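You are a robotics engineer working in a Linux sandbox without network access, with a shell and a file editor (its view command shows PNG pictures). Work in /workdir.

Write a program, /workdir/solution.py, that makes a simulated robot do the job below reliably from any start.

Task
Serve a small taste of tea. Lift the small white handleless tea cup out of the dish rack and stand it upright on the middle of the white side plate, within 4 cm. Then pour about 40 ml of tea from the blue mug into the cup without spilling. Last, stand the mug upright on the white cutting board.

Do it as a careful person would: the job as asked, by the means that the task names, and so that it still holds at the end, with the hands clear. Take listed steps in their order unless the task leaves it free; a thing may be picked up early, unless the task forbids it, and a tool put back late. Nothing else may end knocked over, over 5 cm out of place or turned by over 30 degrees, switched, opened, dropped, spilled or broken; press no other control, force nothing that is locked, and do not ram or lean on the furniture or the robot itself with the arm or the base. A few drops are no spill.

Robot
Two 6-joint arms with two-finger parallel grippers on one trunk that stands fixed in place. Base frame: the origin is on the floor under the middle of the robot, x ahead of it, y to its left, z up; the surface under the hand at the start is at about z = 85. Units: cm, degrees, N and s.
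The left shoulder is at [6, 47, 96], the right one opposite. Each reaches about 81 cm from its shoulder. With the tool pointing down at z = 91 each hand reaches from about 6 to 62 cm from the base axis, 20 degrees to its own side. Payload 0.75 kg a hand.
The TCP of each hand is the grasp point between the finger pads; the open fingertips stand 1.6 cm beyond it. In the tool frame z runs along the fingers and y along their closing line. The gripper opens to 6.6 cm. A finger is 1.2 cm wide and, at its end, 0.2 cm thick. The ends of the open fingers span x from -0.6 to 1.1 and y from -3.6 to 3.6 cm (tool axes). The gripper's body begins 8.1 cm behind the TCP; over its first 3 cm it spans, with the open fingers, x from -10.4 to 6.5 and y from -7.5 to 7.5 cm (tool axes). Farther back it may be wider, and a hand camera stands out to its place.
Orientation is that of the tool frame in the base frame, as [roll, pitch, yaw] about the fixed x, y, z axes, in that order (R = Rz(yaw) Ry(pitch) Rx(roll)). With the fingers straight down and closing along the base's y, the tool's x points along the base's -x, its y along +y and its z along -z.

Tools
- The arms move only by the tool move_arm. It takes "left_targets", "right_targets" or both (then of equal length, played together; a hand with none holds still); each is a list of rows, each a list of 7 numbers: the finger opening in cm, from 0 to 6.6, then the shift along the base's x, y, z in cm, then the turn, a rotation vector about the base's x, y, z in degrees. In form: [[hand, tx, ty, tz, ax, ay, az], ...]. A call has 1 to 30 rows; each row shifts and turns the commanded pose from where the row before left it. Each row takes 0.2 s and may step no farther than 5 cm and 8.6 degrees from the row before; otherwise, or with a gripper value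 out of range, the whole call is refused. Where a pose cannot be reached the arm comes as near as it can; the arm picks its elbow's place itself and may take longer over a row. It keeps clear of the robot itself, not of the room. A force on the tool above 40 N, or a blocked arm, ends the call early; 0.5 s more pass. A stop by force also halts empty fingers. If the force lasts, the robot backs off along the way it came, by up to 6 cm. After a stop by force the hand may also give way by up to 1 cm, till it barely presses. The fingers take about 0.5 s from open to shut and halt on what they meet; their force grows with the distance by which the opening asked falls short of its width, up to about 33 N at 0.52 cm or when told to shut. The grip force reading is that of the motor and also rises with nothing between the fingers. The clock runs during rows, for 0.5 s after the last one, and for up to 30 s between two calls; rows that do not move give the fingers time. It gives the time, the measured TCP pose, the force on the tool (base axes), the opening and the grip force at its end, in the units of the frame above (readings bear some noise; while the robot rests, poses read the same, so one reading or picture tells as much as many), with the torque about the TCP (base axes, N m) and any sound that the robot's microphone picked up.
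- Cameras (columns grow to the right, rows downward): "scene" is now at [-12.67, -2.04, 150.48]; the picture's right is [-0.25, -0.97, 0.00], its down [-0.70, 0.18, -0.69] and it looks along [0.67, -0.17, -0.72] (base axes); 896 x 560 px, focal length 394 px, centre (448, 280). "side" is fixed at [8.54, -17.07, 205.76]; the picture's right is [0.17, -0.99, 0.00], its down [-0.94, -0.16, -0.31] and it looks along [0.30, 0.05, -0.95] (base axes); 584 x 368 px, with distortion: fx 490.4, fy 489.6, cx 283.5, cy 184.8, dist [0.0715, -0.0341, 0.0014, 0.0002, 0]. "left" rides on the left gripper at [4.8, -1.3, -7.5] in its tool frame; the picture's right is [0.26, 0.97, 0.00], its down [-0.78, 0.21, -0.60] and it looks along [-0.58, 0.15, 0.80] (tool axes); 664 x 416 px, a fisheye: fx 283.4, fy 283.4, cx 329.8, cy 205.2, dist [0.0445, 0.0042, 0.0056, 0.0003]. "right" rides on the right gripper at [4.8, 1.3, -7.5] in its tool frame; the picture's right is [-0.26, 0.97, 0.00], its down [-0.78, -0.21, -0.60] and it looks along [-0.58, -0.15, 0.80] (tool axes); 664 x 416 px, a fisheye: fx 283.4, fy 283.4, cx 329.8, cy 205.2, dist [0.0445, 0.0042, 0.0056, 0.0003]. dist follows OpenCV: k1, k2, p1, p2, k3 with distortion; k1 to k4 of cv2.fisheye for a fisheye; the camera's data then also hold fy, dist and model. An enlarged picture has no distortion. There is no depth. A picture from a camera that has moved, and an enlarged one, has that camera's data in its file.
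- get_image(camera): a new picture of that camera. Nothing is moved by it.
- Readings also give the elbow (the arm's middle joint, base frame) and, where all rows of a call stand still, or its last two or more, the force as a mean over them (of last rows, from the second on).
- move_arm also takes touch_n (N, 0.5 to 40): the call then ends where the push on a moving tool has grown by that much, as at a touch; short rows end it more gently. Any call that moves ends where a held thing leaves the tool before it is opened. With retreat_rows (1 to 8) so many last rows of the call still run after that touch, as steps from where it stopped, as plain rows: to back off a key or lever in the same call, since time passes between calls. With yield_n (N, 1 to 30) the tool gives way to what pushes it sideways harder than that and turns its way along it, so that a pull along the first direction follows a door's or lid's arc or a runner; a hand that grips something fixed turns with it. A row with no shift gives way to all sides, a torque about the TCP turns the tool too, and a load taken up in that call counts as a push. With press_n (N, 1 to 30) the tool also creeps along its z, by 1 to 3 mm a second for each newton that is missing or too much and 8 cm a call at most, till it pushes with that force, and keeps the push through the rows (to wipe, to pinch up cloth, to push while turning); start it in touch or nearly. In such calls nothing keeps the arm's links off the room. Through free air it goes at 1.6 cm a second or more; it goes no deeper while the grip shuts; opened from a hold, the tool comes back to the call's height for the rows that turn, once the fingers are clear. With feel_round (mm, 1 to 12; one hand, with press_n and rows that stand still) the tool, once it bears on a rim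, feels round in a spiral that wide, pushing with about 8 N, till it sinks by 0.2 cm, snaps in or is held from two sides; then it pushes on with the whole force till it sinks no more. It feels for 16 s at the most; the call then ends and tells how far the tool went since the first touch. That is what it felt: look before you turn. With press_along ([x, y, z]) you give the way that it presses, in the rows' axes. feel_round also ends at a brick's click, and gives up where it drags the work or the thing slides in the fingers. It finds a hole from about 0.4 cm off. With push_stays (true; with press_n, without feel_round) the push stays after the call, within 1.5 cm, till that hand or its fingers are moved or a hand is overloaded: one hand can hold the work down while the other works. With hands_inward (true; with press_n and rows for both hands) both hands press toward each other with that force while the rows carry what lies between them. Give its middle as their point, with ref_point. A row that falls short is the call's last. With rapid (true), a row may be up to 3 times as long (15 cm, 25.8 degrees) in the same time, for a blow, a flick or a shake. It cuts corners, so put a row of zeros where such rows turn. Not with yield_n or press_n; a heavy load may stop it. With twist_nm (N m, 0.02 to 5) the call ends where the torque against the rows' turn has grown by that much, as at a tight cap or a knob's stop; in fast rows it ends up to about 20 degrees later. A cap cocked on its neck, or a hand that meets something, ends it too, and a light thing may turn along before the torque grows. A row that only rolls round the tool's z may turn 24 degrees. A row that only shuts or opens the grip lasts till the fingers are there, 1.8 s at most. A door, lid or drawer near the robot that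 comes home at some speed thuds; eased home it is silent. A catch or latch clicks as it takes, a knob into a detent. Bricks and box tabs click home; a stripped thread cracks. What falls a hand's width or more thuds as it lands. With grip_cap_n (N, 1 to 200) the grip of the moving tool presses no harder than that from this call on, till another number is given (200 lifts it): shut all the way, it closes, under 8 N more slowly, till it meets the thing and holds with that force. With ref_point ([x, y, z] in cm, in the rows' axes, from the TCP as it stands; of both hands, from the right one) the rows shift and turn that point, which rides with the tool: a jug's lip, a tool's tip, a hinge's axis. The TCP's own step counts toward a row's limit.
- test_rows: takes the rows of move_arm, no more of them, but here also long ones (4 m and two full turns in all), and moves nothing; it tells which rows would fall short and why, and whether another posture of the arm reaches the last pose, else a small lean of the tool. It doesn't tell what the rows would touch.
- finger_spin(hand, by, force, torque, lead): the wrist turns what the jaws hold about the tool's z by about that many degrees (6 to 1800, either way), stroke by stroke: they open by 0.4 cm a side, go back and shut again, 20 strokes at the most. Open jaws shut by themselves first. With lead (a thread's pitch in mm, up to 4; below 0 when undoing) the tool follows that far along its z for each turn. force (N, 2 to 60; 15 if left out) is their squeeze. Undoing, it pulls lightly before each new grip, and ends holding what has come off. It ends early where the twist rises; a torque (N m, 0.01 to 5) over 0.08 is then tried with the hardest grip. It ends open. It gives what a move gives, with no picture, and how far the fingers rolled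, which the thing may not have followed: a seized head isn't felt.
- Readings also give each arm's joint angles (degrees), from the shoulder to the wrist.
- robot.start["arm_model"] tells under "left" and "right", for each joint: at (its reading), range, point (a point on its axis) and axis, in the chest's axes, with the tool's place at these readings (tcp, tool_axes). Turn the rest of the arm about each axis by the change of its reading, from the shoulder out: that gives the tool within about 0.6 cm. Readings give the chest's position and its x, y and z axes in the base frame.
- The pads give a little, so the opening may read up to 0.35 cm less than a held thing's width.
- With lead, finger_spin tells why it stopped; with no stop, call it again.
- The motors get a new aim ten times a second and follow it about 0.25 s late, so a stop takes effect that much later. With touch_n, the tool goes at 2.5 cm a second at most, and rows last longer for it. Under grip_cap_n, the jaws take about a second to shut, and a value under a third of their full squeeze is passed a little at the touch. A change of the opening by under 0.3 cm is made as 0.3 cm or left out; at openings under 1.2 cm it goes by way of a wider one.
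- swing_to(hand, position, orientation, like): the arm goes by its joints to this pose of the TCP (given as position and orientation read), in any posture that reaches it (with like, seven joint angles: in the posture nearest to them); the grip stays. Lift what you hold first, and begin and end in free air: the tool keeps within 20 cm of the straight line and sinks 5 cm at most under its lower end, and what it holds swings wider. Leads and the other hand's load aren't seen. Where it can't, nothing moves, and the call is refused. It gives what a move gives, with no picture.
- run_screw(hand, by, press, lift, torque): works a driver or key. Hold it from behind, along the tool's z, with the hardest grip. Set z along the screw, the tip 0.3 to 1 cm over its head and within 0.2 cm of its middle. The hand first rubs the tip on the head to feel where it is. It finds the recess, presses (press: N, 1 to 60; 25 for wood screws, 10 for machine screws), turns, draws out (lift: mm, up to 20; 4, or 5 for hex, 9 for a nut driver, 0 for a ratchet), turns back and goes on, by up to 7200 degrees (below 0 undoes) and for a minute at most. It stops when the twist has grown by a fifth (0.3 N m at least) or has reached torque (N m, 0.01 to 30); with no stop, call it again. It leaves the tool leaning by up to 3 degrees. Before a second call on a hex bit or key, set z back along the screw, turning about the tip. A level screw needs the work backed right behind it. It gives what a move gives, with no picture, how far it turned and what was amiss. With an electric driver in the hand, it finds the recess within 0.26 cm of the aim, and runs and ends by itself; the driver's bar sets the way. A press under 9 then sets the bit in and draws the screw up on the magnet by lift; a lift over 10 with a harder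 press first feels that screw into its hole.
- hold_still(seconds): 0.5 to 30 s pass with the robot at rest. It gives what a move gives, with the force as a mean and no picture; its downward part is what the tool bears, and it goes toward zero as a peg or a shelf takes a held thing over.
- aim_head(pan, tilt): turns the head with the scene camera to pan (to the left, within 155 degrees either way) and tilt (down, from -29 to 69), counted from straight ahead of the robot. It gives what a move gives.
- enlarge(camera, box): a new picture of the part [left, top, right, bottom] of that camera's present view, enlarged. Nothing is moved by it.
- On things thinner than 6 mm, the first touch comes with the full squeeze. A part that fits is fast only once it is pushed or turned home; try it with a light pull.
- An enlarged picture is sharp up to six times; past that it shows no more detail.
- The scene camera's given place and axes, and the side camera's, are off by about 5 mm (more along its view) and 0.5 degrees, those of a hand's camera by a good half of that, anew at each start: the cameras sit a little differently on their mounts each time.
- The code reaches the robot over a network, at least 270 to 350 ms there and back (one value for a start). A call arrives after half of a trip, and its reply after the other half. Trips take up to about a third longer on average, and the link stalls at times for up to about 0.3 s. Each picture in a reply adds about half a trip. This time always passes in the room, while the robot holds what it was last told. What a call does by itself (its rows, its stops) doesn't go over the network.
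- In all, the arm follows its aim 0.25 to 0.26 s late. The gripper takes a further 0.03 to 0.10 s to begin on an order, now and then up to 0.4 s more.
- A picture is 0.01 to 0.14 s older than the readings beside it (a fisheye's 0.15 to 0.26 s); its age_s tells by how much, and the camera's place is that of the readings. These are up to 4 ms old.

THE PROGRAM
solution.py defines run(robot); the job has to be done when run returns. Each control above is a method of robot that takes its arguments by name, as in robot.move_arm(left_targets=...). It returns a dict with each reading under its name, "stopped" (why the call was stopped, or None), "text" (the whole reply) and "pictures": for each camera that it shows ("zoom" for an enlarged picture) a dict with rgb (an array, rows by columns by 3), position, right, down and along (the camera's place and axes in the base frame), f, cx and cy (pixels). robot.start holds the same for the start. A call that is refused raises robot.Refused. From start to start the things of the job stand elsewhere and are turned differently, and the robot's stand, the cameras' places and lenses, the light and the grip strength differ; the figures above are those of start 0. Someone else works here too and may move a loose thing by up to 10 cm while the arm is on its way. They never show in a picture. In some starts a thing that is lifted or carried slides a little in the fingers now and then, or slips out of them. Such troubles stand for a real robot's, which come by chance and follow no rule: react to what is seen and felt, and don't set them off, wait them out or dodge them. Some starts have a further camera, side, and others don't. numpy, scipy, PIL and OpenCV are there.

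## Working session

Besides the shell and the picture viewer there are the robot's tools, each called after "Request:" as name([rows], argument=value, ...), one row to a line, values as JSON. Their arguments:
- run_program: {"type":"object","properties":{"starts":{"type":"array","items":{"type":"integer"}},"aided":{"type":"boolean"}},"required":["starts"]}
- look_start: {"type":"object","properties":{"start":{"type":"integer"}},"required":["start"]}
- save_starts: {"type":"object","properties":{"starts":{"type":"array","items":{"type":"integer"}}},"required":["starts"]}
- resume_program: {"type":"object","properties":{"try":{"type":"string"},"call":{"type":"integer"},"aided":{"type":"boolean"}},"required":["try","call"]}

Start 0 reads:
time: 0.0
left_position: [30.04, 46.98, 117.27]
left_orientation: [179.9, -0.4, -179.9]
left_wrist_force: [0.4, 0.6, 0.3]
left_moment: [0.02, 0.04, 0.02]
left_opening: 6.6
left_finger_force: 0.0
left_joint angles: [0.1, -18.3, 0.0, 87.0, -0.1, 111.7, 0.1]
left_elbow: [2.21, 46.99, 126.42]
right_position: [27.79, -21.99, 117.54]
right_orientation: [-179.5, -0.4, -179.9]
right_wrist_force: [0.2, -0.4, -0.4]
right_moment: [-0.04, -0.05, -0.01]
right_opening: 6.6
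right_finger_force: 0.0
right_joint angles: [48.9, -0.6, 0.0, 68.1, 0.0, 113.1, 48.8]
right_elbow: [9.69, -42.69, 126.09]
chest position: [-0.0, -0.01, 96.01]
chest axes: [[1.0, -0.0002, 0.0], [0.0002, 1.0, 0.0], [0.0, 0.0, 1.0]]
head pan, tilt: [-14.3, 46.2]
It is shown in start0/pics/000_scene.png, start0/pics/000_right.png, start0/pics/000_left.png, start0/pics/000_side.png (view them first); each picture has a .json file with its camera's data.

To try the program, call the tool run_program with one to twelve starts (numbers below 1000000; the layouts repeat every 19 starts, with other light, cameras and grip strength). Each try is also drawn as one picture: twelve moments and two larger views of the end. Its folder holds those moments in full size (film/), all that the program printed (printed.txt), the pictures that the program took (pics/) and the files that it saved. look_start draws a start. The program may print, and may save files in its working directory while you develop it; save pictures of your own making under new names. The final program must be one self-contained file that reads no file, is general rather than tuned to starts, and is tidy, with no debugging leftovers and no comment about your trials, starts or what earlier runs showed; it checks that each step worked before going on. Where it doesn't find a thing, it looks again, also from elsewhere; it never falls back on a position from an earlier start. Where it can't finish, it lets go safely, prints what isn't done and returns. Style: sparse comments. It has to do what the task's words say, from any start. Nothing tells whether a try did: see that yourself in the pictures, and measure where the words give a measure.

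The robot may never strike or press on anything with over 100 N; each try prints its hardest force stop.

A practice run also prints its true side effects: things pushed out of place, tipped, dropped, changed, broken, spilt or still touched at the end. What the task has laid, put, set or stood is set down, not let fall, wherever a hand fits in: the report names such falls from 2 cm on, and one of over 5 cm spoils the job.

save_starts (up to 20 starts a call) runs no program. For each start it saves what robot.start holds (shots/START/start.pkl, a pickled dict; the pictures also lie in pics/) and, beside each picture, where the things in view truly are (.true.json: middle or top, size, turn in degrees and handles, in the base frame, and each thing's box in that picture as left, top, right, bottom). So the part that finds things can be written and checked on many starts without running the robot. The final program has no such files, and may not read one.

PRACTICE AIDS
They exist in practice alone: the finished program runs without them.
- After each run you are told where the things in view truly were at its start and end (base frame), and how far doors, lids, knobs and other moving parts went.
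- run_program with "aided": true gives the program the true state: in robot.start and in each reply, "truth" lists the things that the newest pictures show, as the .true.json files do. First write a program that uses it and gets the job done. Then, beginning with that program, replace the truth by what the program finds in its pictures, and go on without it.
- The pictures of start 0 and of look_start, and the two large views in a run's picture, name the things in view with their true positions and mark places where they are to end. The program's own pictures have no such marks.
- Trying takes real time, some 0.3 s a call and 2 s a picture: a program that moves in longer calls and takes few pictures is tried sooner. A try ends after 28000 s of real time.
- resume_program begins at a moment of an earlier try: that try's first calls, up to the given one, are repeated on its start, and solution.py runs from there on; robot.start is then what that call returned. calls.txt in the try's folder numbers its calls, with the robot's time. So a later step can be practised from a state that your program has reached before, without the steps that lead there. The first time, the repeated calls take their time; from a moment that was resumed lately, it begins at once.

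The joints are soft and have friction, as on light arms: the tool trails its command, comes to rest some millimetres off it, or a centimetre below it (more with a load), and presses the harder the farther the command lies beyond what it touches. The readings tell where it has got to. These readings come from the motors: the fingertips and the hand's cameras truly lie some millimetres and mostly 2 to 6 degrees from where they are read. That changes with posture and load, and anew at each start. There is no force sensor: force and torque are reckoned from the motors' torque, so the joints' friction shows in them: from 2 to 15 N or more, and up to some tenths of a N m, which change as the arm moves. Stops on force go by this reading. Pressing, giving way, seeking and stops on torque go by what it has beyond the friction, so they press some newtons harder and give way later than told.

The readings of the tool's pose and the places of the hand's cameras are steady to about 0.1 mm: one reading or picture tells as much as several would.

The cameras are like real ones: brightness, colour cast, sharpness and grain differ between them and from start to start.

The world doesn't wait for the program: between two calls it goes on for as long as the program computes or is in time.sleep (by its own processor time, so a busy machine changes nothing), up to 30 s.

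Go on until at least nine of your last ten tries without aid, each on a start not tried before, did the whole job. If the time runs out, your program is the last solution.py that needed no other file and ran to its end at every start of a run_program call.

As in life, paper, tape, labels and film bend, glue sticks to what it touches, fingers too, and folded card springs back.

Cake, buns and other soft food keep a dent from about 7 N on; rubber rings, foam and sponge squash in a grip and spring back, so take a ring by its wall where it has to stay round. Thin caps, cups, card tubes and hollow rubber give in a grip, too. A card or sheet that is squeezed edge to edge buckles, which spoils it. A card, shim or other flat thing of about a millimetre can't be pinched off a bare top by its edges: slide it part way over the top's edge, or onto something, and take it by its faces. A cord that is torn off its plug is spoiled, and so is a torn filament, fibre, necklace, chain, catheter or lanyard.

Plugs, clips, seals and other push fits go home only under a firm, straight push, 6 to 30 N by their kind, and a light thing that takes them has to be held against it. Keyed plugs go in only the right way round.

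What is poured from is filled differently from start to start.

```bash
cd /workdir; ls -laR . | head -50; cat start0/pics/*.json; nproc; free -g; python3 -c "import cv2, numpy, scipy; print(cv2.__version__, numpy.__version__, scipy.__version__)"
```

```text
.:
total 16
drwxr-xr-x  4 agent agent 4096 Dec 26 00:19 .
drwxr-xr-x 22 root  root  4096 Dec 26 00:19 ..
drwxr-xr-x  2 agent agent 4096 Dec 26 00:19 pics
drwxr-xr-x  3 agent agent 4096 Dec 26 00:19 start0

./pics:
total 8
drwxr-xr-x 2 agent agent 4096 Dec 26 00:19 .
drwxr-xr-x 4 agent agent 4096 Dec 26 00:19 ..

./start0:
total 12
drwxr-xr-x 3 agent agent 4096 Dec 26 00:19 .
drwxr-xr-x 4 agent agent 4096 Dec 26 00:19 ..
drwxr-xr-x 2 agent agent 4096 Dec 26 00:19 pics

./start0/pics:
total 1800
drwxr-xr-x 2 agent agent   4096 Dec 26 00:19 .
drwxr-xr-x 3 agent agent   4096 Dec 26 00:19 ..
-rw-r--r-- 1 agent agent    271 Jan  1  1970 000_left.json
-rw-r--r-- 1 agent agent 322381 Jan  1  1970 000_left.png
-rw-r--r-- 1 agent agent    273 Jan  1  1970 000_right.json
-rw-r--r-- 1 agent agent 415705 Jan  1  1970 000_right.png
-rw-r--r-- 1 agent agent    196 Jan  1  1970 000_scene.json
-rw-r--r-- 1 agent agent 755311 Jan  1  1970 000_scene.png
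-rw-r--r-- 1 agent agent    273 Jan  1  1970 000_side.json
-rw-r--r-- 1 agent agent 318039 Jan  1  1970 000_side.png
{"position": [25.18, 45.66, 124.77], "right": [-0.2591, 0.9659, 0.0038], "down": [0.7796, 0.2067, 0.5912], "along": [0.5703, 0.1562, -0.8065], "f": 283.4, "cx": 329.8, "cy": 205.2, "fy": 283.4, "dist": [0.0445, 0.0042, 0.0056, 0.0003], "model": "fisheye", "age_s": 0.191}{"position": [22.98, -20.62, 124.97], "right": [0.253, 0.9675, -0.0093], "down": [0.7805, -0.1984, 0.5929], "along": [0.5717, -0.1572, -0.8053], "f": 283.4, "cx": 329.8, "cy": 205.2, "fy": 283.4, "dist": [0.0445, 0.0042, 0.0056, 0.0003], "model": "fisheye", "age_s": 0.233}{"position": [-12.67, -2.04, 150.48], "right": [-0.2471, -0.969, 0.0], "down": [-0.6994, 0.1784, -0.6921], "along": [0.6707, -0.171, -0.7218], "f": 393.6, "cx": 448.0, "cy": 280.0, "age_s": 0.039}{"position": [8.54, -17.07, 205.76], "right": [0.168, -0.9858, 0.0], "down": [-0.9383, -0.1599, -0.3067], "along": [0.3023, 0.0515, -0.9518], "f": 490.4, "cx": 283.5, "cy": 184.8, "fy": 489.6, "dist": [0.0715, -0.0341, 0.0014, 0.0002, 0], "model": "radial", "age_s": 0.022}2
               total        used        free      shared  buff/cache   available
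Mem:               3           0           3           0           0           3
Swap:              0           0           0
4.12.0 2.3.5 1.16.1
```

View /workdir/start0/pics/000_scene.png

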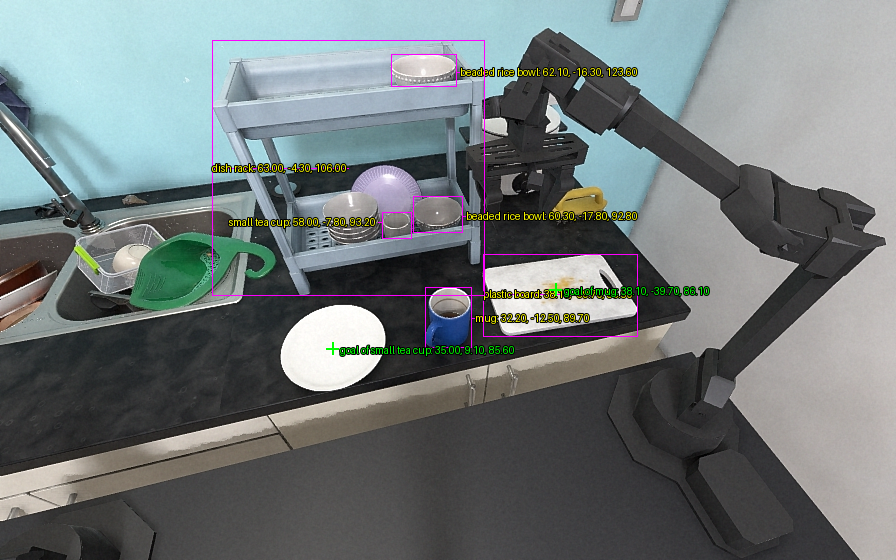

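View /workdir/start0/pics/000_right.png

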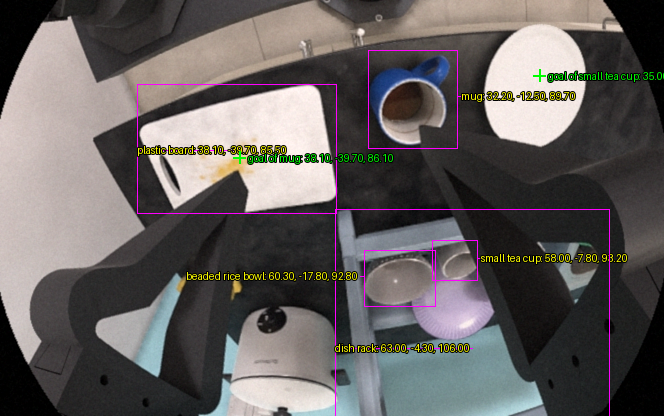

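View /workdir/start0/pics/000_left.png

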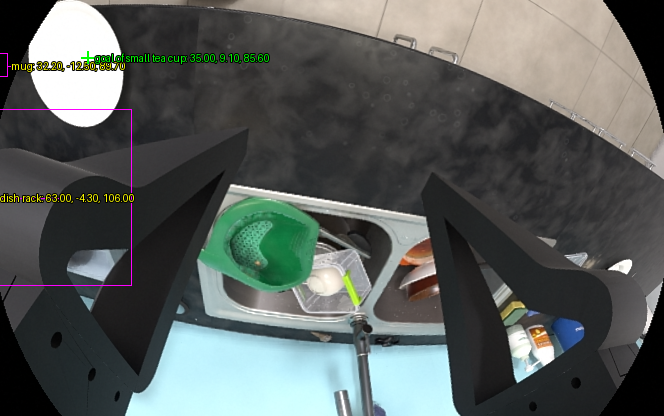

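View /workdir/start0/pics/000_side.png

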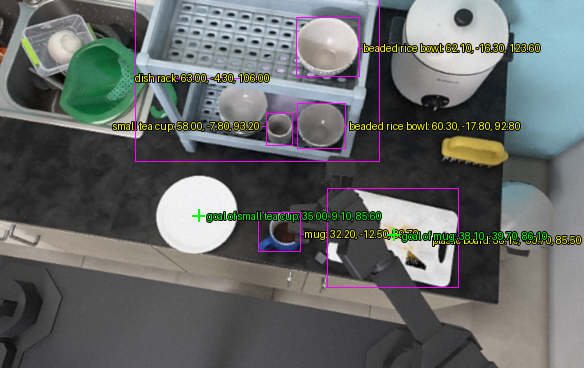

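Request:
save_starts(starts=[0,1,2,3,4,5,6,7,8,9,10,11,12,13,14,15,16,17,18,19])

```text
shots/0: start.pkl, pics/000_scene.true.json, pics/000_right.true.json, pics/000_left.true.json, pics/000_side.true.json
shots/1: start.pkl, pics/000_scene.true.json, pics/000_right.true.json, pics/000_left.true.json, pics/000_side.true.json
shots/2: start.pkl, pics/000_scene.true.json, pics/000_right.true.json, pics/000_left.true.json, pics/000_side.true.json
shots/3: start.pkl, pics/000_scene.true.json, pics/000_right.true.json, pics/000_left.true.json, pics/000_side.true.json
shots/4: start.pkl, pics/000_scene.true.json, pics/000_right.true.json, pics/000_left.true.json, pics/000_side.true.json
shots/5: start.pkl, pics/000_scene.true.json, pics/000_right.true.json, pics/000_left.true.json, pics/000_side.true.json
shots/6: start.pkl, pics/000_scene.true.json, pics/000_right.true.json, pics/000_left.true.json, pics/000_side.true.json
shots/7: start.pkl, pics/000_scene.true.json, pics/000_right.true.json, pics/000_left.true.json, pics/000_side.true.json
shots/8: start.pkl, pics/000_scene.true.json, pics/000_right.true.json, pics/000_left.true.json, pics/000_side.true.json
shots/9: start.pkl, pics/000_scene.true.json, pics/000_right.true.json, pics/000_left.true.json, pics/000_side.true.json
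shots/10: start.pkl, pics/000_scene.true.json, pics/000_right.true.json, pics/000_left.true.json, pics/000_side.true.json
shots/11: start.pkl, pics/000_scene.true.json, pics/000_right.true.json, pics/000_left.true.json, pics/000_side.true.json
shots/12: start.pkl, pics/000_scene.true.json, pics/000_right.true.json, pics/000_left.true.json, pics/000_side.true.json
shots/13: start.pkl, pics/000_scene.true.json, pics/000_right.true.json, pics/000_left.true.json, pics/000_side.true.json
shots/14: start.pkl, pics/000_scene.true.json, pics/000_right.true.json, pics/000_left.true.json, pics/000_side.true.json
shots/15: start.pkl, pics/000_scene.true.json, pics/000_right.true.json, pics/000_left.true.json, pics/000_side.true.json
shots/16: start.pkl, pics/000_scene.true.json, pics/000_right.true.json, pics/000_left.true.json, pics/000_side.true.json
shots/17: start.pkl, pics/000_scene.true.json, pics/000_right.true.json, pics/000_left.true.json, pics/000_side.true.json
shots/18: start.pkl, pics/000_scene.true.json, pics/000_right.true.json, pics/000_left.true.json, pics/000_side.true.json
shots/19: start.pkl, pics/000_scene.true.json, pics/000_right.true.json, pics/000_left.true.json, pics/000_side.true.json
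```

```bash
cd /workdir; ls -R shots/0 shots/1; cat shots/0/pics/000_scene.true.json; echo; cat shots/0/pics/000_side.true.json; python3 -c "
import pickle
s=pickle.load(open('shots/0/start.pkl','rb'))
for k,v in s.items():
    if k=='pictures':
        for c,p in v.items(): print(c,{a:(b if a!='rgb' else b.shape) for a,b in p.items()})
    else: print(k,':',v)
"
```

```text
shots/0:
pics
start.pkl

shots/0/pics:
000_left.json
000_left.png
000_left.true.json
000_right.json
000_right.png
000_right.true.json
000_scene.json
000_scene.png
000_scene.true.json
000_side.json
000_side.png
000_side.true.json

shots/1:
pics
start.pkl

shots/1/pics:
000_left.json
000_left.png
000_left.true.json
000_right.json
000_right.png
000_right.true.json
000_scene.json
000_scene.png
000_scene.true.json
000_side.json
000_side.png
000_side.true.json
{"time_s": 0.0, "things": [{"name": "small tea cup", "centre": [58.0, -7.8, 93.2], "size": [6.2, 6.2, 7.0], "yaw": -90.0, "tilt": 0, "foot_top_z": [89.7, 96.7], "box": [382, 212, 411, 238]}, {"name": "side plate", "top": [35.0, 9.1, 85.6], "size": [11.7, 11.7], "yaw": 176.0}, {"name": "mug", "centre": [32.2, -12.5, 89.7], "size": [11.6, 7.8, 9.5], "yaw": 132.0, "tilt": 0, "foot_top_z": [85.0, 94.5], "handles": [[28.6, -8.5, 90.5]], "box": [425, 287, 471, 347]}, {"name": "board", "top": [38.1, -39.7, 86.1], "size": [27.6, 17.1], "yaw": -94.0}, {"name": "beaded rice bowl", "centre": [62.1, -16.3, 123.6], "size": [11.6, 11.6, 6.3], "yaw": -60.0, "tilt": 0, "foot_top_z": [120.5, 126.8], "box": [391, 54, 456, 86]}, {"name": "plastic board", "centre": [38.1, -39.7, 85.5], "size": [30.0, 19.0, 1.1], "yaw": -94.0, "tilt": 0, "foot_top_z": [85.0, 86.1], "box": [483, 254, 637, 336]}, {"name": "dish rack", "centre": [63.0, -4.3, 106.0], "size": [43.6, 22.4, 42.0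], "yaw": -90.0, "tilt": 0, "foot_top_z": [85.0, 127.0], "box": [212, 40, 484, 295]}, {"name": "beaded rice bowl", "centre": [60.3, -17.8, 92.8], "size": [11.6, 11.6, 6.3], "yaw": -90.0, "tilt": 0, "foot_top_z": [89.7, 96.0], "box": [413, 196, 462, 232]}]}
{"time_s": 0.0, "things": [{"name": "small tea cup", "centre": [58.0, -7.8, 93.2], "size": [6.2, 6.2, 7.0], "yaw": -90.0, "tilt": 0, "foot_top_z": [89.7, 96.7], "box": [266, 113, 292, 145]}, {"name": "side plate", "top": [35.0, 9.1, 85.6], "size": [11.7, 11.7], "yaw": 176.0}, {"name": "mug", "centre": [32.2, -12.5, 89.7], "size": [11.6, 7.8, 9.5], "yaw": 132.0, "tilt": 0, "foot_top_z": [85.0, 94.5], "handles": [[28.6, -8.5, 90.5]], "box": [258, 212, 300, 251]}, {"name": "board", "top": [38.1, -39.7, 86.1], "size": [27.6, 17.1], "yaw": -94.0}, {"name": "beaded rice bowl", "centre": [62.1, -16.3, 123.6], "size": [11.6, 11.6, 6.3], "yaw": -60.0, "tilt": 0, "foot_top_z": [120.5, 126.8], "box": [296, 17, 359, 76]}, {"name": "plastic board", "centre": [38.1, -39.7, 85.5], "size": [30.0, 19.0, 1.1], "yaw": -94.0, "tilt": 0, "foot_top_z": [85.0, 86.1], "box": [327, 188, 458, 287]}, {"name": "dish rack", "centre": [63.0, -4.3, 106.0], "size": [43.6, 22.4, 42.0], "yaw": -90.0, "tilt": 0, "foot_top_z": [85.0, 127.0], "box": [135, -6, 379, 161]}, {"name": "beaded rice bowl", "centre": [60.3, -17.8, 92.8], "size": [11.6, 11.6, 6.3], "yaw": -90.0, "tilt": 0, "foot_top_z": [89.7, 96.0], "box": [297, 103, 345, 148]}]}stopped : None
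text : time: 0.0
left_position: [30.04, 46.98, 117.27]
left_orientation: [179.9, -0.4, -179.9]
left_wrist_force: [0.4, 0.6, 0.3]
left_moment: [0.02, 0.04, 0.02]
left_opening: 6.6
left_finger_force: 0.0
left_joint angles: [0.1, -18.3, 0.0, 87.0, -0.1, 111.7, 0.1]
left_elbow: [2.21, 46.99, 126.42]
right_position: [27.79, -21.99, 117.54]
right_orientation: [-179.5, -0.4, -179.9]
right_wrist_force: [0.2, -0.4, -0.4]
right_moment: [-0.04, -0.05, -0.01]
right_opening: 6.6
right_finger_force: 0.0
right_joint angles: [48.9, -0.6, 0.0, 68.1, 0.0, 113.1, 48.8]
right_elbow: [9.69, -42.69, 126.09]
chest position: [-0.0, -0.01, 96.01]
chest axes: [[1.0, -0.0002, 0.0], [0.0002, 1.0, 0.0], [0.0, 0.0, 1.0]]
head pan, tilt: [-14.3, 46.2]
time : 0.0
left_position : [30.04, 46.98, 117.27]
left_orientation : [179.9, -0.4, -179.9]
left_wrist_force : [0.4, 0.6, 0.3]
left_moment : [0.02, 0.04, 0.02]
left_opening : 6.6
left_finger_force : 0.0
left_joint angles : [0.1, -18.3, 0.0, 87.0, -0.1, 111.7, 0.1]
left_elbow : [2.21, 46.99, 126.42]
right_position : [27.79, -21.99, 117.54]
right_orientation : [-179.5, -0.4, -179.9]
right_wrist_force : [0.2, -0.4, -0.4]
right_moment : [-0.04, -0.05, -0.01]
right_opening : 6.6
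right_finger_force : 0.0
right_joint angles : [48.9, -0.6, 0.0, 68.1, 0.0, 113.1, 48.8]
right_elbow : [9.69, -42.69, 126.09]
chest position : [-0.0, -0.01, 96.01]
chest axes : [[1.0, -0.0002, 0.0], [0.0002, 1.0, 0.0], [0.0, 0.0, 1.0]]
head pan, tilt : [-14.3, 46.2]
scene {'position': array([-12.67,  -2.04, 150.48]), 'right': array([-0.2471, -0.969 ,  0.    ]), 'down': array([-0.6994,  0.1784, -0.6921]), 'along': array([ 0.6707, -0.171 , -0.7218]), 'f': 393.6, 'cx': 448.0, 'cy': 280.0, 'age_s': 0.039, 'rgb': (560, 896, 3)}
right {'position': array([ 22.98, -20.62, 124.97]), 'right': array([ 0.253 ,  0.9675, -0.0093]), 'down': array([ 0.7805, -0.1984,  0.5929]), 'along': array([ 0.5717, -0.1572, -0.8053]), 'f': 283.4, 'cx': 329.8, 'cy': 205.2, 'fy': 283.4, 'dist': array([0.0445, 0.0042, 0.0056, 0.0003]), 'model': 'fisheye', 'age_s': 0.233, 'rgb': (416, 664, 3)}
left {'position': array([ 25.18,  45.66, 124.77]), 'right': array([-0.2591,  0.9659,  0.0038]), 'down': array([0.7796, 0.2067, 0.5912]), 'along': array([ 0.5703,  0.1562, -0.8065]), 'f': 283.4, 'cx': 329.8, 'cy': 205.2, 'fy': 283.4, 'dist': array([0.0445, 0.0042, 0.0056, 0.0003]), 'model': 'fisheye', 'age_s': 0.191, 'rgb': (416, 664, 3)}
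side {'position': array([  8.54, -17.07, 205.76]), 'right': array([ 0.168 , -0.9858,  0.    ]), 'down': array([-0.9383, -0.1599, -0.3067]), 'along': array([ 0.3023,  0.0515, -0.9518]), 'f': 490.4, 'cx': 283.5, 'cy': 184.8, 'fy': 489.6, 'dist': array([ 0.0715, -0.0341,  0.0014,  0.0002,  0.    ]), 'model': 'radial', 'age_s': 0.022, 'rgb': (368, 584, 3)}
arm_model : {'left': {'at': [0.08, -18.29, 0.0, 86.97, -0.09, 111.74, 0.15], 'range': [[-175.0, 175.0], [-104.0, 70.0], [0.0, 0.0], [2.0, 178.0], [-175.0, 175.0], [-105.0, 126.0], [-175.0, 175.0]], 'point': [[6.0, 47.0, -4.81], [6.0, 47.0, 0.0], [6.0, 47.0, 0.0], [2.24, 47.0, 30.35], [20.87, 46.98, 37.62], [30.19, 46.97, 41.26], [30.11, 46.98, 30.79]], 'axis': [[0.0, 0.0, -1.0], [0.0013, 1.0, 0.0], [0.0, 0.0, 0.0], [0.0013, 1.0, 0.0], [-0.9316, 0.0012, -0.3635], [0.0008, 1.0, 0.0014], [0.0074, -0.0014, 1.0]], 'slides': [False, False, False, False, False, False, False], 'tcp': [30.05, 47.0, 21.29], 'tool_axes': [[-1.0, -0.0026, 0.0066], [-0.0026, 1.0, 0.0014], [-0.0066, 0.0014, -1.0]]}, 'right': {'at': [48.94, -0.56, 0.0, 68.13, -0.02, 113.06, 48.75], 'range': [[-175.0, 175.0], [-104.0, 70.0], [0.0, 0.0], [2.0, 178.0], [-175.0, 175.0], [-105.0, 126.0], [-175.0, 175.0]], 'point': [[6.0, -47.0, -4.8], [6.0, -47.0, 0.0], [6.0, -47.0, 0.0], [9.72, -42.73, 30.06], [21.86, -28.79, 37.69], [27.93, -21.82, 41.51], [27.86, -21.91, 31.03]], 'axis': [[0.0, 0.0, 1.0], [-0.754, 0.6569, 0.0], [0.0, 0.0, 0.0], [-0.754, 0.6569, 0.0], [0.6072, 0.6969, 0.3816], [-0.7539, 0.657, -0.0004], [-0.0069, -0.0085, -0.9999]], 'slides': [False, False, False, False, False, False, False], 'tcp': [27.8, -21.99, 21.53], 'tool_axes': [[-1.0, -0.0022, 0.0061], [-0.0023, 1.0, -0.0085], [-0.0061, -0.0085, -0.9999]]}}
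```

```bash
cd /workdir; cat > tab.py <<'E'
import pickle,json,numpy as np
from PIL import Image
for i in range(20):
    s=pickle.load(open(f'shots/{i}/start.pkl','rb'))
    T={}
    for c in s['pictures']:
        for t in json.load(open(f'shots/{i}/pics/000_{c}.true.json'))['things']:
            T.setdefault(t['name']+(str(t['centre'][2]>110) if 'bowl' in t['name'] else ''),t)
    print('==',i,list(s['pictures']),'R',s['right_position'],'L',s['left_position'],'head',s['head pan, tilt'],s['pictures']['scene']['position'],s['pictures']['scene']['f'],s['chest position'])
    for n,t in T.items():
        print('   ',n,t.get('centre',t.get('top')),t['size'],t['yaw'],t.get('tilt'),t.get('handles',''))
ims=[Image.open(f'shots/{i}/pics/000_scene.png') for i in range(20)]
for k in range(0,20,4):
    W=Image.new('RGB',(896*2,560*2))
    for j in range(4): W.paste(ims[k+j],((j%2)*896,(j//2)*560))
    W.save(f'pics/m{k}.png')
E
python3 tab.py
```

```text
== 0 ['scene', 'right', 'left', 'side'] R [27.79, -21.99, 117.54] L [30.04, 46.98, 117.27] head [-14.3, 46.2] [-12.67  -2.04 150.48] 393.6 [-0.0, -0.01, 96.01]
    small tea cup [58.0, -7.8, 93.2] [6.2, 6.2, 7.0] -90.0 0 
    side plate [35.0, 9.1, 85.6] [11.7, 11.7] 176.0 None 
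    mug [32.2, -12.5, 89.7] [11.6, 7.8, 9.5] 132.0 0 [[28.6, -8.5, 90.5]]
    board [38.1, -39.7, 86.1] [27.6, 17.1] -94.0 None 
    beaded rice bowlTrue [62.1, -16.3, 123.6] [11.6, 11.6, 6.3] -60.0 0 
    plastic board [38.1, -39.7, 85.5] [30.0, 19.0, 1.1] -94.0 0 
    dish rack [63.0, -4.3, 106.0] [43.6, 22.4, 42.0] -90.0 0 
    beaded rice bowlFalse [60.3, -17.8, 92.8] [11.6, 11.6, 6.3] -90.0 0 
== 1 ['scene', 'right', 'left', 'side'] R [29.5, -19.66, 117.52] L [30.08, 46.95, 117.18] head [-1.2, 48.6] [-12.64  -0.16 150.14] 355.9 [0.02, 0.0, 96.0]
    small tea cup [58.0, -2.8, 93.2] [6.2, 6.2, 7.0] -90.0 0 
    side plate [37.9, 15.4, 85.6] [11.7, 11.7] 179.0 None 
    mug [38.6, -3.5, 89.7] [11.6, 7.8, 9.5] 166.0 0 [[33.3, -2.2, 90.5]]
    board [37.0, -31.0, 86.1] [27.6, 17.1] -90.0 None 
    beaded rice bowlTrue [62.1, -11.3, 123.6] [11.6, 11.6, 6.3] -60.0 0 
    plastic board [37.0, -31.0, 85.5] [30.0, 19.0, 1.1] -90.0 0 
    beaded rice bowlFalse [60.3, -12.8, 92.8] [11.6, 11.6, 6.3] -90.0 0 
    dish rack [63.0, 0.7, 106.0] [43.6, 22.4, 42.0] -90.0 0 
== 2 ['scene', 'right', 'left', 'side'] R [29.21, -20.07, 117.56] L [30.06, 46.95, 117.08] head [-32.2, 46.8] [-13.74  -4.39 150.4 ] 343.1 [0.0, 0.02, 96.01]
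    small tea cup [58.0, -7.8, 93.2] [6.2, 6.2, 7.0] -90.0 0 
    side plate [37.8, 11.8, 85.6] [11.7, 11.7] 86.0 None 
    mug [40.0, -22.4, 89.7] [11.6, 7.8, 9.5] 88.0 0 [[40.2, -17.1, 90.5]]
    board [40.5, -45.6, 86.1] [27.6, 17.1] 4.0 None 
    beaded rice bowlTrue [62.1, -16.3, 123.6] [11.6, 11.6, 6.3] -60.0 0 
    dish rack [63.0, -4.2, 106.0] [43.6, 22.4, 42.0] -90.0 0 
    beaded rice bowlFalse [60.3, -17.8, 92.8] [11.6, 11.6, 6.3] -90.0 0 
    cream soup bowlFalse [60.2, 1.5, 97.8] [11.8, 11.5, 5.3] -90.0 0 
    plastic board [40.5, -45.6, 85.5] [30.0, 19.0, 1.1] 4.0 0 
== 3 ['scene', 'right', 'left', 'side'] R [30.14, -18.63, 117.48] L [30.04, 47.0, 117.2] head [-21.6, 50.0] [-13.32  -2.91 149.95] 365.3 [0.0, 0.0, 96.01]
    small tea cup [58.0, -7.8, 93.2] [6.2, 6.2, 7.0] -90.0 0 
    side plate [36.0, 11.3, 85.6] [11.7, 11.7] 24.0 None 
    mug [44.3, -10.0, 89.7] [11.6, 7.8, 9.5] 76.0 0 [[45.6, -4.8, 90.5]]
    board [41.6, -43.6, 86.1] [27.6, 17.1] -82.0 None 
    beaded rice bowlTrue [62.1, -16.3, 123.6] [11.6, 11.6, 6.3] -60.0 0 
    dish rack [63.0, -4.3, 106.0] [43.6, 22.4, 42.0] -90.0 0 
    beaded rice bowlFalse [60.3, -17.8, 92.8] [11.6, 11.6, 6.3] -90.0 0 
    cream soup bowlFalse [60.2, 1.5, 97.8] [11.8, 11.5, 5.3] -90.0 0 
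    plastic board [41.6, -43.6, 85.5] [30.0, 19.0, 1.1] -82.0 0 
== 4 ['scene', 'right', 'left', 'side'] R [30.2, -18.61, 117.45] L [30.03, 47.0, 117.21] head [-3.7, 49.5] [-12.74  -0.51 150.02] 423.6 [-0.0, -0.0, 95.99]
    small tea cup [58.0, -2.8, 93.2] [6.2, 6.2, 7.0] -90.0 0 
    side plate [35.9, 23.6, 85.6] [11.7, 11.7] 72.0 None 
    mug [33.6, -1.6, 89.7] [11.6, 7.8, 9.5] -42.0 0 [[37.6, -5.2, 90.5]]
    board [40.5, -36.7, 86.1] [27.6, 17.1] -3.0 None 
    beaded rice bowlTrue [62.1, -11.3, 123.6] [11.6, 11.6, 6.3] -60.0 0 
    plastic board [40.5, -36.7, 85.5] [30.0, 19.0, 1.1] -3.0 0 
    dish rack [63.0, 0.8, 106.0] [43.6, 22.4, 42.0] -90.0 0 
    beaded rice bowlFalse [60.3, -12.8, 92.8] [11.6, 11.6, 6.3] -90.0 0 
    cream soup bowlFalse [60.2, 6.5, 97.8] [11.8, 11.5, 5.3] -90.0 0 
== 5 ['scene', 'right', 'left', 'side'] R [29.59, -19.51, 117.48] L [30.05, 46.98, 117.23] head [-9.8, 43.9] [-12.35  -1.44 150.82] 399.4 [0.0, 0.0, 95.99]
    small tea cup [58.0, -2.8, 93.2] [6.2, 6.2, 7.0] -90.0 0 
    side plate [34.7, 20.8, 85.6] [11.7, 11.7] 79.0 None 
    mug [36.2, -3.8, 89.7] [11.6, 7.8, 9.5] -47.0 0 [[39.8, -7.8, 90.5]]
    board [38.0, -40.1, 86.1] [27.6, 17.1] -108.0 None 
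    beaded rice bowlTrue [62.1, -11.3, 123.6] [11.6, 11.6, 6.3] -60.0 0 
    plastic board [38.0, -40.1, 85.5] [30.0, 19.0, 1.1] -108.0 0 
    beaded rice bowlFalse [60.3, -12.8, 92.8] [11.6, 11.6, 6.3] -90.0 0 
    dish rack [63.0, 0.8, 106.0] [43.6, 22.4, 42.0] -90.0 0 
== 6 ['scene', 'right', 'left', 'side'] R [25.66, -13.57, 117.46] L [30.09, 46.95, 117.14] head [-6.0, 49.4] [-12.75  -0.84 150.02] 428.6 [0.01, 0.02, 96.0]
    small tea cup [58.0, -2.8, 93.2] [6.2, 6.2, 7.0] -90.0 0 
    side plate [35.9, 15.2, 85.6] [11.7, 11.7] 16.0 None 
    mug [41.8, -7.1, 89.7] [11.6, 7.8, 9.5] -91.0 0 [[41.7, -12.5, 90.5]]
    board [41.0, -42.2, 86.1] [27.6, 17.1] 105.0 None 
    beaded rice bowlTrue [62.1, -11.3, 123.6] [11.6, 11.6, 6.3] -60.0 0 
    dish rack [63.0, 0.7, 106.0] [43.6, 22.4, 42.0] -90.0 0 
    beaded rice bowlFalse [60.3, -12.8, 92.8] [11.6, 11.6, 6.3] -90.0 0 
== 7 ['scene', 'right', 'left', 'side'] R [25.71, -13.36, 117.5] L [30.07, 47.0, 117.18] head [-12.7, 48.3] [-12.81  -1.77 150.18] 423.9 [-0.02, -0.0, 96.01]
    small tea cup [58.0, -2.8, 93.2] [6.2, 6.2, 7.0] -90.0 0 
    side plate [37.8, 17.5, 85.6] [11.7, 11.7] -84.0 None 
    mug [42.9, -14.4, 89.7] [11.6, 7.8, 9.5] 36.0 0 [[47.3, -11.3, 90.5]]
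    board [40.8, -34.4, 86.1] [27.6, 17.1] -174.0 None 
    beaded rice bowlTrue [62.1, -11.3, 123.6] [11.6, 11.6, 6.3] -60.0 0 
    dish rack [63.0, 0.8, 106.0] [43.6, 22.4, 42.0] -90.0 0 
    plastic board [40.8, -34.4, 85.5] [30.0, 19.0, 1.1] -174.0 0 
    beaded rice bowlFalse [60.3, -12.8, 92.8] [11.6, 11.6, 6.3] -90.0 0 
    cream soup bowlFalse [60.2, 6.5, 97.8] [11.8, 11.5, 5.3] -90.0 0 
== 8 ['scene', 'right', 'left', 'side'] R [25.38, -14.05, 117.52] L [27.24, 10.22, 117.39] head [0.9, 52.0] [-1.2970e+01  1.2000e-01  1.4967e+02] 400.0 [0.0, -0.0, 96.0]
    small tea cup [58.0, -2.8, 93.2] [6.2, 6.2, 7.0] -90.0 0 
    side plate [34.7, 23.2, 85.6] [11.7, 11.7] 101.0 None 
    mug [38.7, -3.8, 89.7] [11.6, 7.8, 9.5] -122.0 0 [[35.8, -8.4, 90.5]]
    board [47.4, -39.8, 86.1] [27.6, 17.1] 88.0 None 
    beaded rice bowlTrue [62.1, -11.3, 123.6] [11.6, 11.6, 6.3] -60.0 0 
    dish rack [63.0, 0.8, 106.0] [43.6, 22.4, 42.0] -90.0 0 
    cream soup bowlFalse [60.2, 6.5, 97.8] [11.8, 11.5, 5.3] -90.0 0 
    beaded rice bowlFalse [60.3, -12.8, 92.8] [11.6, 11.6, 6.3] -90.0 0 
== 9 ['scene', 'right', 'left', 'side'] R [27.98, -21.74, 117.55] L [30.04, 46.99, 117.11] head [-20.7, 40.9] [-12.55  -3.08 151.27] 429.2 [0.01, 0.01, 96.0]
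    small tea cup [58.0, -2.8, 93.2] [6.2, 6.2, 7.0] -90.0 0 
    side plate [38.8, 16.0, 85.6] [11.7, 11.7] 11.0 None 
    mug [40.8, -16.1, 89.7] [11.6, 7.8, 9.5] -166.0 0 [[35.6, -17.4, 90.5]]
    board [39.5, -40.9, 86.1] [27.6, 17.1] 33.0 None 
    beaded rice bowlTrue [62.1, -11.3, 123.6] [11.6, 11.6, 6.3] -60.0 0 
    plastic board [39.5, -40.9, 85.5] [30.0, 19.0, 1.1] 33.0 0 
    beaded rice bowlFalse [60.3, -12.8, 92.8] [11.6, 11.6, 6.3] -90.0 0 
    dish rack [63.0, 0.8, 106.0] [43.6, 22.4, 42.0] -90.0 0 
== 10 ['scene', 'right', 'left', 'side'] R [28.8, -20.59, 117.53] L [30.1, 47.05, 117.18] head [-10.8, 36.7] [-11.86  -1.69 151.92] 361.5 [-0.01, 0.0, 96.0]
    small tea cup [58.0, -2.8, 93.2] [6.2, 6.2, 7.0] -90.0 0 
    side plate [36.8, 13.7, 85.6] [11.7, 11.7] -179.0 None 
    mug [45.3, -9.8, 89.7] [11.6, 7.8, 9.5] 76.0 0 [[46.6, -4.6, 90.5]]
    board [41.8, -41.4, 86.1] [27.6, 17.1] -114.0 None 
    beaded rice bowlTrue [62.1, -11.3, 123.6] [11.6, 11.6, 6.3] -60.0 0 
    plastic board [41.8, -41.4, 85.5] [30.0, 19.0, 1.1] -114.0 0 
    beaded rice bowlFalse [60.3, -12.8, 92.8] [11.6, 11.6, 6.3] -90.0 0 
    dish rack [63.0, 0.7, 106.0] [43.6, 22.4, 42.0] -90.0 0 
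== 11 ['scene', 'right', 'left', 'side'] R [26.86, -11.03, 117.42] L [27.3, 10.05, 117.43] head [-2.9, 43.1] [-12.18  -0.43 150.93] 449.3 [0.02, -0.01, 96.01]
    small tea cup [58.0, -2.8, 93.2] [6.2, 6.2, 7.0] -90.0 0 
    side plate [37.2, 24.9, 85.6] [11.7, 11.7] 154.0 None 
    mug [34.2, 2.6, 89.7] [11.6, 7.8, 9.5] 149.0 0 [[29.6, 5.4, 90.5]]
    board [34.7, -33.7, 86.1] [27.6, 17.1] 86.0 None 
    beaded rice bowlTrue [62.1, -11.3, 123.6] [11.6, 11.6, 6.3] -60.0 0 
    dish rack [63.0, 0.8, 106.0] [43.6, 22.4, 42.0] -90.0 0 
    cream soup bowlFalse [60.2, 6.5, 97.8] [11.8, 11.5, 5.3] -90.0 0 
    plastic board [34.7, -33.7, 85.5] [30.0, 19.0, 1.1] 86.0 0 
    beaded rice bowlFalse [60.3, -12.8, 92.8] [11.6, 11.6, 6.3] -90.0 0 
== 12 ['scene', 'right', 'left', 'side'] R [29.98, -18.9, 117.53] L [30.04, 47.02, 117.09] head [-25.9, 46.7] [-13.29  -3.59 150.41] 419.4 [-0.01, 0.0, 95.98]
    small tea cup [58.0, -2.8, 93.2] [6.2, 6.2, 7.0] -90.0 0 
    side plate [40.4, 10.7, 85.6] [11.7, 11.7] -89.0 None 
    mug [36.5, -7.6, 89.7] [11.6, 7.8, 9.5] 73.0 0 [[38.1, -2.5, 90.5]]
    board [36.0, -38.7, 86.1] [27.6, 17.1] 101.0 None 
    beaded rice bowlTrue [62.1, -11.3, 123.6] [11.6, 11.6, 6.3] -60.0 0 
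    plastic board [36.0, -38.7, 85.5] [30.0, 19.0, 1.1] 101.0 0 
    dish rack [63.0, 0.7, 106.0] [43.6, 22.4, 42.0] -90.0 0 
    beaded rice bowlFalse [60.3, -12.8, 92.8] [11.6, 11.6, 6.3] -90.0 0 
    cream soup bowlFalse [60.2, 6.5, 97.8] [11.8, 11.5, 5.3] -90.0 0 
== 13 ['scene', 'right', 'left', 'side'] R [25.55, -13.79, 117.45] L [30.04, 46.95, 117.06] head [-21.7, 42.6] [-12.73  -3.18 151.01] 406.5 [0.01, -0.01, 96.03]
    small tea cup [58.0, -2.8, 93.2] [6.2, 6.2, 7.0] -90.0 0 
    side plate [38.9, 18.8, 85.6] [11.7, 11.7] -81.0 None 
    mug [36.0, -6.5, 89.7] [11.6, 7.8, 9.5] 142.0 0 [[31.8, -3.2, 90.5]]
    board [38.4, -33.8, 86.1] [27.6, 17.1] 175.0 None 
    beaded rice bowlTrue [62.1, -11.3, 123.6] [11.6, 11.6, 6.3] -60.0 0 
    plastic board [38.4, -33.8, 85.5] [30.0, 19.0, 1.1] 175.0 0 
    dish rack [63.0, 0.7, 106.0] [43.6, 22.4, 42.0] -90.0 0 
    beaded rice bowlFalse [60.3, -12.8, 92.8] [11.6, 11.6, 6.3] -90.0 0 
    cream soup bowlFalse [60.2, 6.5, 97.8] [11.8, 11.5, 5.3] -90.0 0 
== 14 ['scene', 'right', 'left', 'side'] R [27.34, -22.51, 120.26] L [30.05, 46.98, 115.83] head [-10.9, 48.6] [-12.78  -1.52 150.14] 396.0 [0.0, 0.01, 96.01]
    small tea cup [58.0, -7.8, 93.2] [6.2, 6.2, 7.0] -90.0 0 
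    side plate [37.2, 18.1, 85.6] [11.7, 11.7] -109.0 None 
    mug [31.5, -18.2, 89.7] [11.6, 7.8, 9.5] 151.0 0 [[26.9, -15.6, 90.5]]
    board [40.7, -46.9, 86.1] [27.6, 17.1] -40.0 None 
    beaded rice bowlTrue [62.1, -16.3, 123.6] [11.6, 11.6, 6.3] -60.0 0 
    dish rack [63.0, -4.2, 106.0] [43.6, 22.4, 42.0] -90.0 0 
    beaded rice bowlFalse [60.3, -17.8, 92.8] [11.6, 11.6, 6.3] -90.0 0 
    plastic board [40.7, -46.9, 85.5] [30.0, 19.0, 1.1] -40.0 0 
== 15 ['scene', 'right', 'left', 'side'] R [25.39, -14.06, 117.52] L [27.02, 10.52, 117.43] head [-10.7, 44.4] [-12.41  -1.57 150.75] 426.8 [-0.0, -0.0, 96.01]
    small tea cup [58.0, 2.2, 93.2] [6.2, 6.2, 7.0] -90.0 0 
    side plate [36.7, 22.1, 85.6] [11.7, 11.7] 9.0 None 
    mug [39.5, -6.3, 89.7] [11.6, 7.8, 9.5] 179.0 0 [[34.2, -6.2, 90.5]]
    board [39.8, -36.2, 86.1] [27.6, 17.1] 37.0 None 
    dish rack [63.0, 5.8, 106.0] [43.6, 22.4, 42.0] -90.0 0 
    beaded rice bowlTrue [62.1, -6.3, 123.6] [11.6, 11.6, 6.3] -60.0 0 
    cream soup bowlFalse [60.2, 11.5, 97.8] [11.8, 11.5, 5.3] -90.0 0 
    plastic board [39.8, -36.2, 85.5] [30.0, 19.0, 1.1] 37.0 0 
    beaded rice bowlFalse [60.3, -7.8, 92.8] [11.6, 11.6, 6.3] -90.0 0 
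== 16 ['scene', 'right', 'left', 'side'] R [29.39, -19.8, 117.51] L [30.03, 47.02, 117.19] head [-28.6, 49.6] [-13.71  -3.81 150.  ] 390.6 [0.02, 0.0, 96.0]
    small tea cup [58.0, -2.8, 93.2] [6.2, 6.2, 7.0] -90.0 0 
    side plate [36.2, 11.1, 85.6] [11.7, 11.7] -3.0 None 
    mug [33.0, -6.9, 89.7] [11.6, 7.8, 9.5] 178.0 0 [[27.7, -6.7, 90.5]]
    board [37.4, -34.0, 86.1] [27.6, 17.1] -4.0 None 
    beaded rice bowlTrue [62.1, -11.3, 123.6] [11.6, 11.6, 6.3] -60.0 0 
    plastic board [37.4, -34.0, 85.5] [30.0, 19.0, 1.1] -4.0 0 
    beaded rice bowlFalse [60.3, -12.8, 92.8] [11.6, 11.6, 6.3] -90.0 0 
    dish rack [63.0, 0.7, 106.0] [43.6, 22.4, 42.0] -90.0 0 
== 17 ['scene', 'right', 'left', 'side'] R [30.05, -18.8, 117.49] L [30.03, 46.96, 117.14] head [-4.7, 40.5] [-11.99  -0.71 151.33] 380.2 [0.01, 0.0, 96.0]
    small tea cup [58.0, -2.8, 93.2] [6.2, 6.2, 7.0] -90.0 0 
    side plate [39.0, 25.2, 85.6] [11.7, 11.7] 172.0 None 
    mug [39.5, -11.8, 89.7] [11.6, 7.8, 9.5] 60.0 0 [[42.1, -7.2, 90.5]]
    board [40.1, -36.5, 86.1] [27.6, 17.1] -18.0 None 
    beaded rice bowlTrue [62.1, -11.3, 123.6] [11.6, 11.6, 6.3] -60.0 0 
    plastic board [40.1, -36.5, 85.5] [30.0, 19.0, 1.1] -18.0 0 
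    dish rack [63.0, 0.8, 106.0] [43.6, 22.4, 42.0] -90.0 0 
    beaded rice bowlFalse [60.3, -12.8, 92.8] [11.6, 11.6, 6.3] -90.0 0 
    cream soup bowlFalse [60.2, 6.5, 97.8] [11.8, 11.5, 5.3] -90.0 0 
== 18 ['scene', 'right', 'left', 'side'] R [25.5, -13.77, 117.44] L [30.03, 47.0, 116.83] head [-11.7, 47.9] [-12.73  -1.65 150.24] 422.9 [0.01, 0.0, 96.01]
    small tea cup [58.0, -2.8, 93.2] [6.2, 6.2, 7.0] -90.0 0 
    side plate [38.0, 14.0, 85.6] [11.7, 11.7] -168.0 None 
    mug [41.7, -6.7, 89.7] [11.6, 7.8, 9.5] 56.0 0 [[44.7, -2.3, 90.5]]
    board [43.5, -39.4, 86.1] [27.6, 17.1] 76.0 None 
    beaded rice bowlTrue [62.1, -11.3, 123.6] [11.6, 11.6, 6.3] -60.0 0 
    dish rack [63.0, 0.7, 106.0] [43.6, 22.4, 42.0] -90.0 0 
    beaded rice bowlFalse [60.3, -12.8, 92.8] [11.6, 11.6, 6.3] -90.0 0 
    cream soup bowlFalse [60.2, 6.5, 97.8] [11.8, 11.5, 5.3] -90.0 0 
== 19 ['scene', 'right', 'left', 'side'] R [31.38, -27.74, 117.53] L [30.04, 47.0, 117.25] head [-21.2, 49.4] [-13.25  -2.88 150.03] 387.8 [-0.01, -0.01, 96.0]
    small tea cup [58.0, -7.8, 93.2] [6.2, 6.2, 7.0] -90.0 0 
    side plate [35.0, 9.1, 85.6] [11.7, 11.7] 176.0 None 
    mug [32.2, -12.5, 89.7] [11.6, 7.8, 9.5] 132.0 0 [[28.6, -8.5, 90.5]]
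    board [38.1, -39.7, 86.1] [27.6, 17.1] -94.0 None 
    beaded rice bowlTrue [62.1, -16.3, 123.6] [11.6, 11.6, 6.3] -60.0 0 
    plastic board [38.1, -39.7, 85.5] [30.0, 19.0, 1.1] -94.0 0 
    beaded rice bowlFalse [60.3, -17.8, 92.8] [11.6, 11.6, 6.3] -90.0 0 
    dish rack [63.0, -4.3, 106.0] [43.6, 22.4, 42.0] -90.0 0 
```

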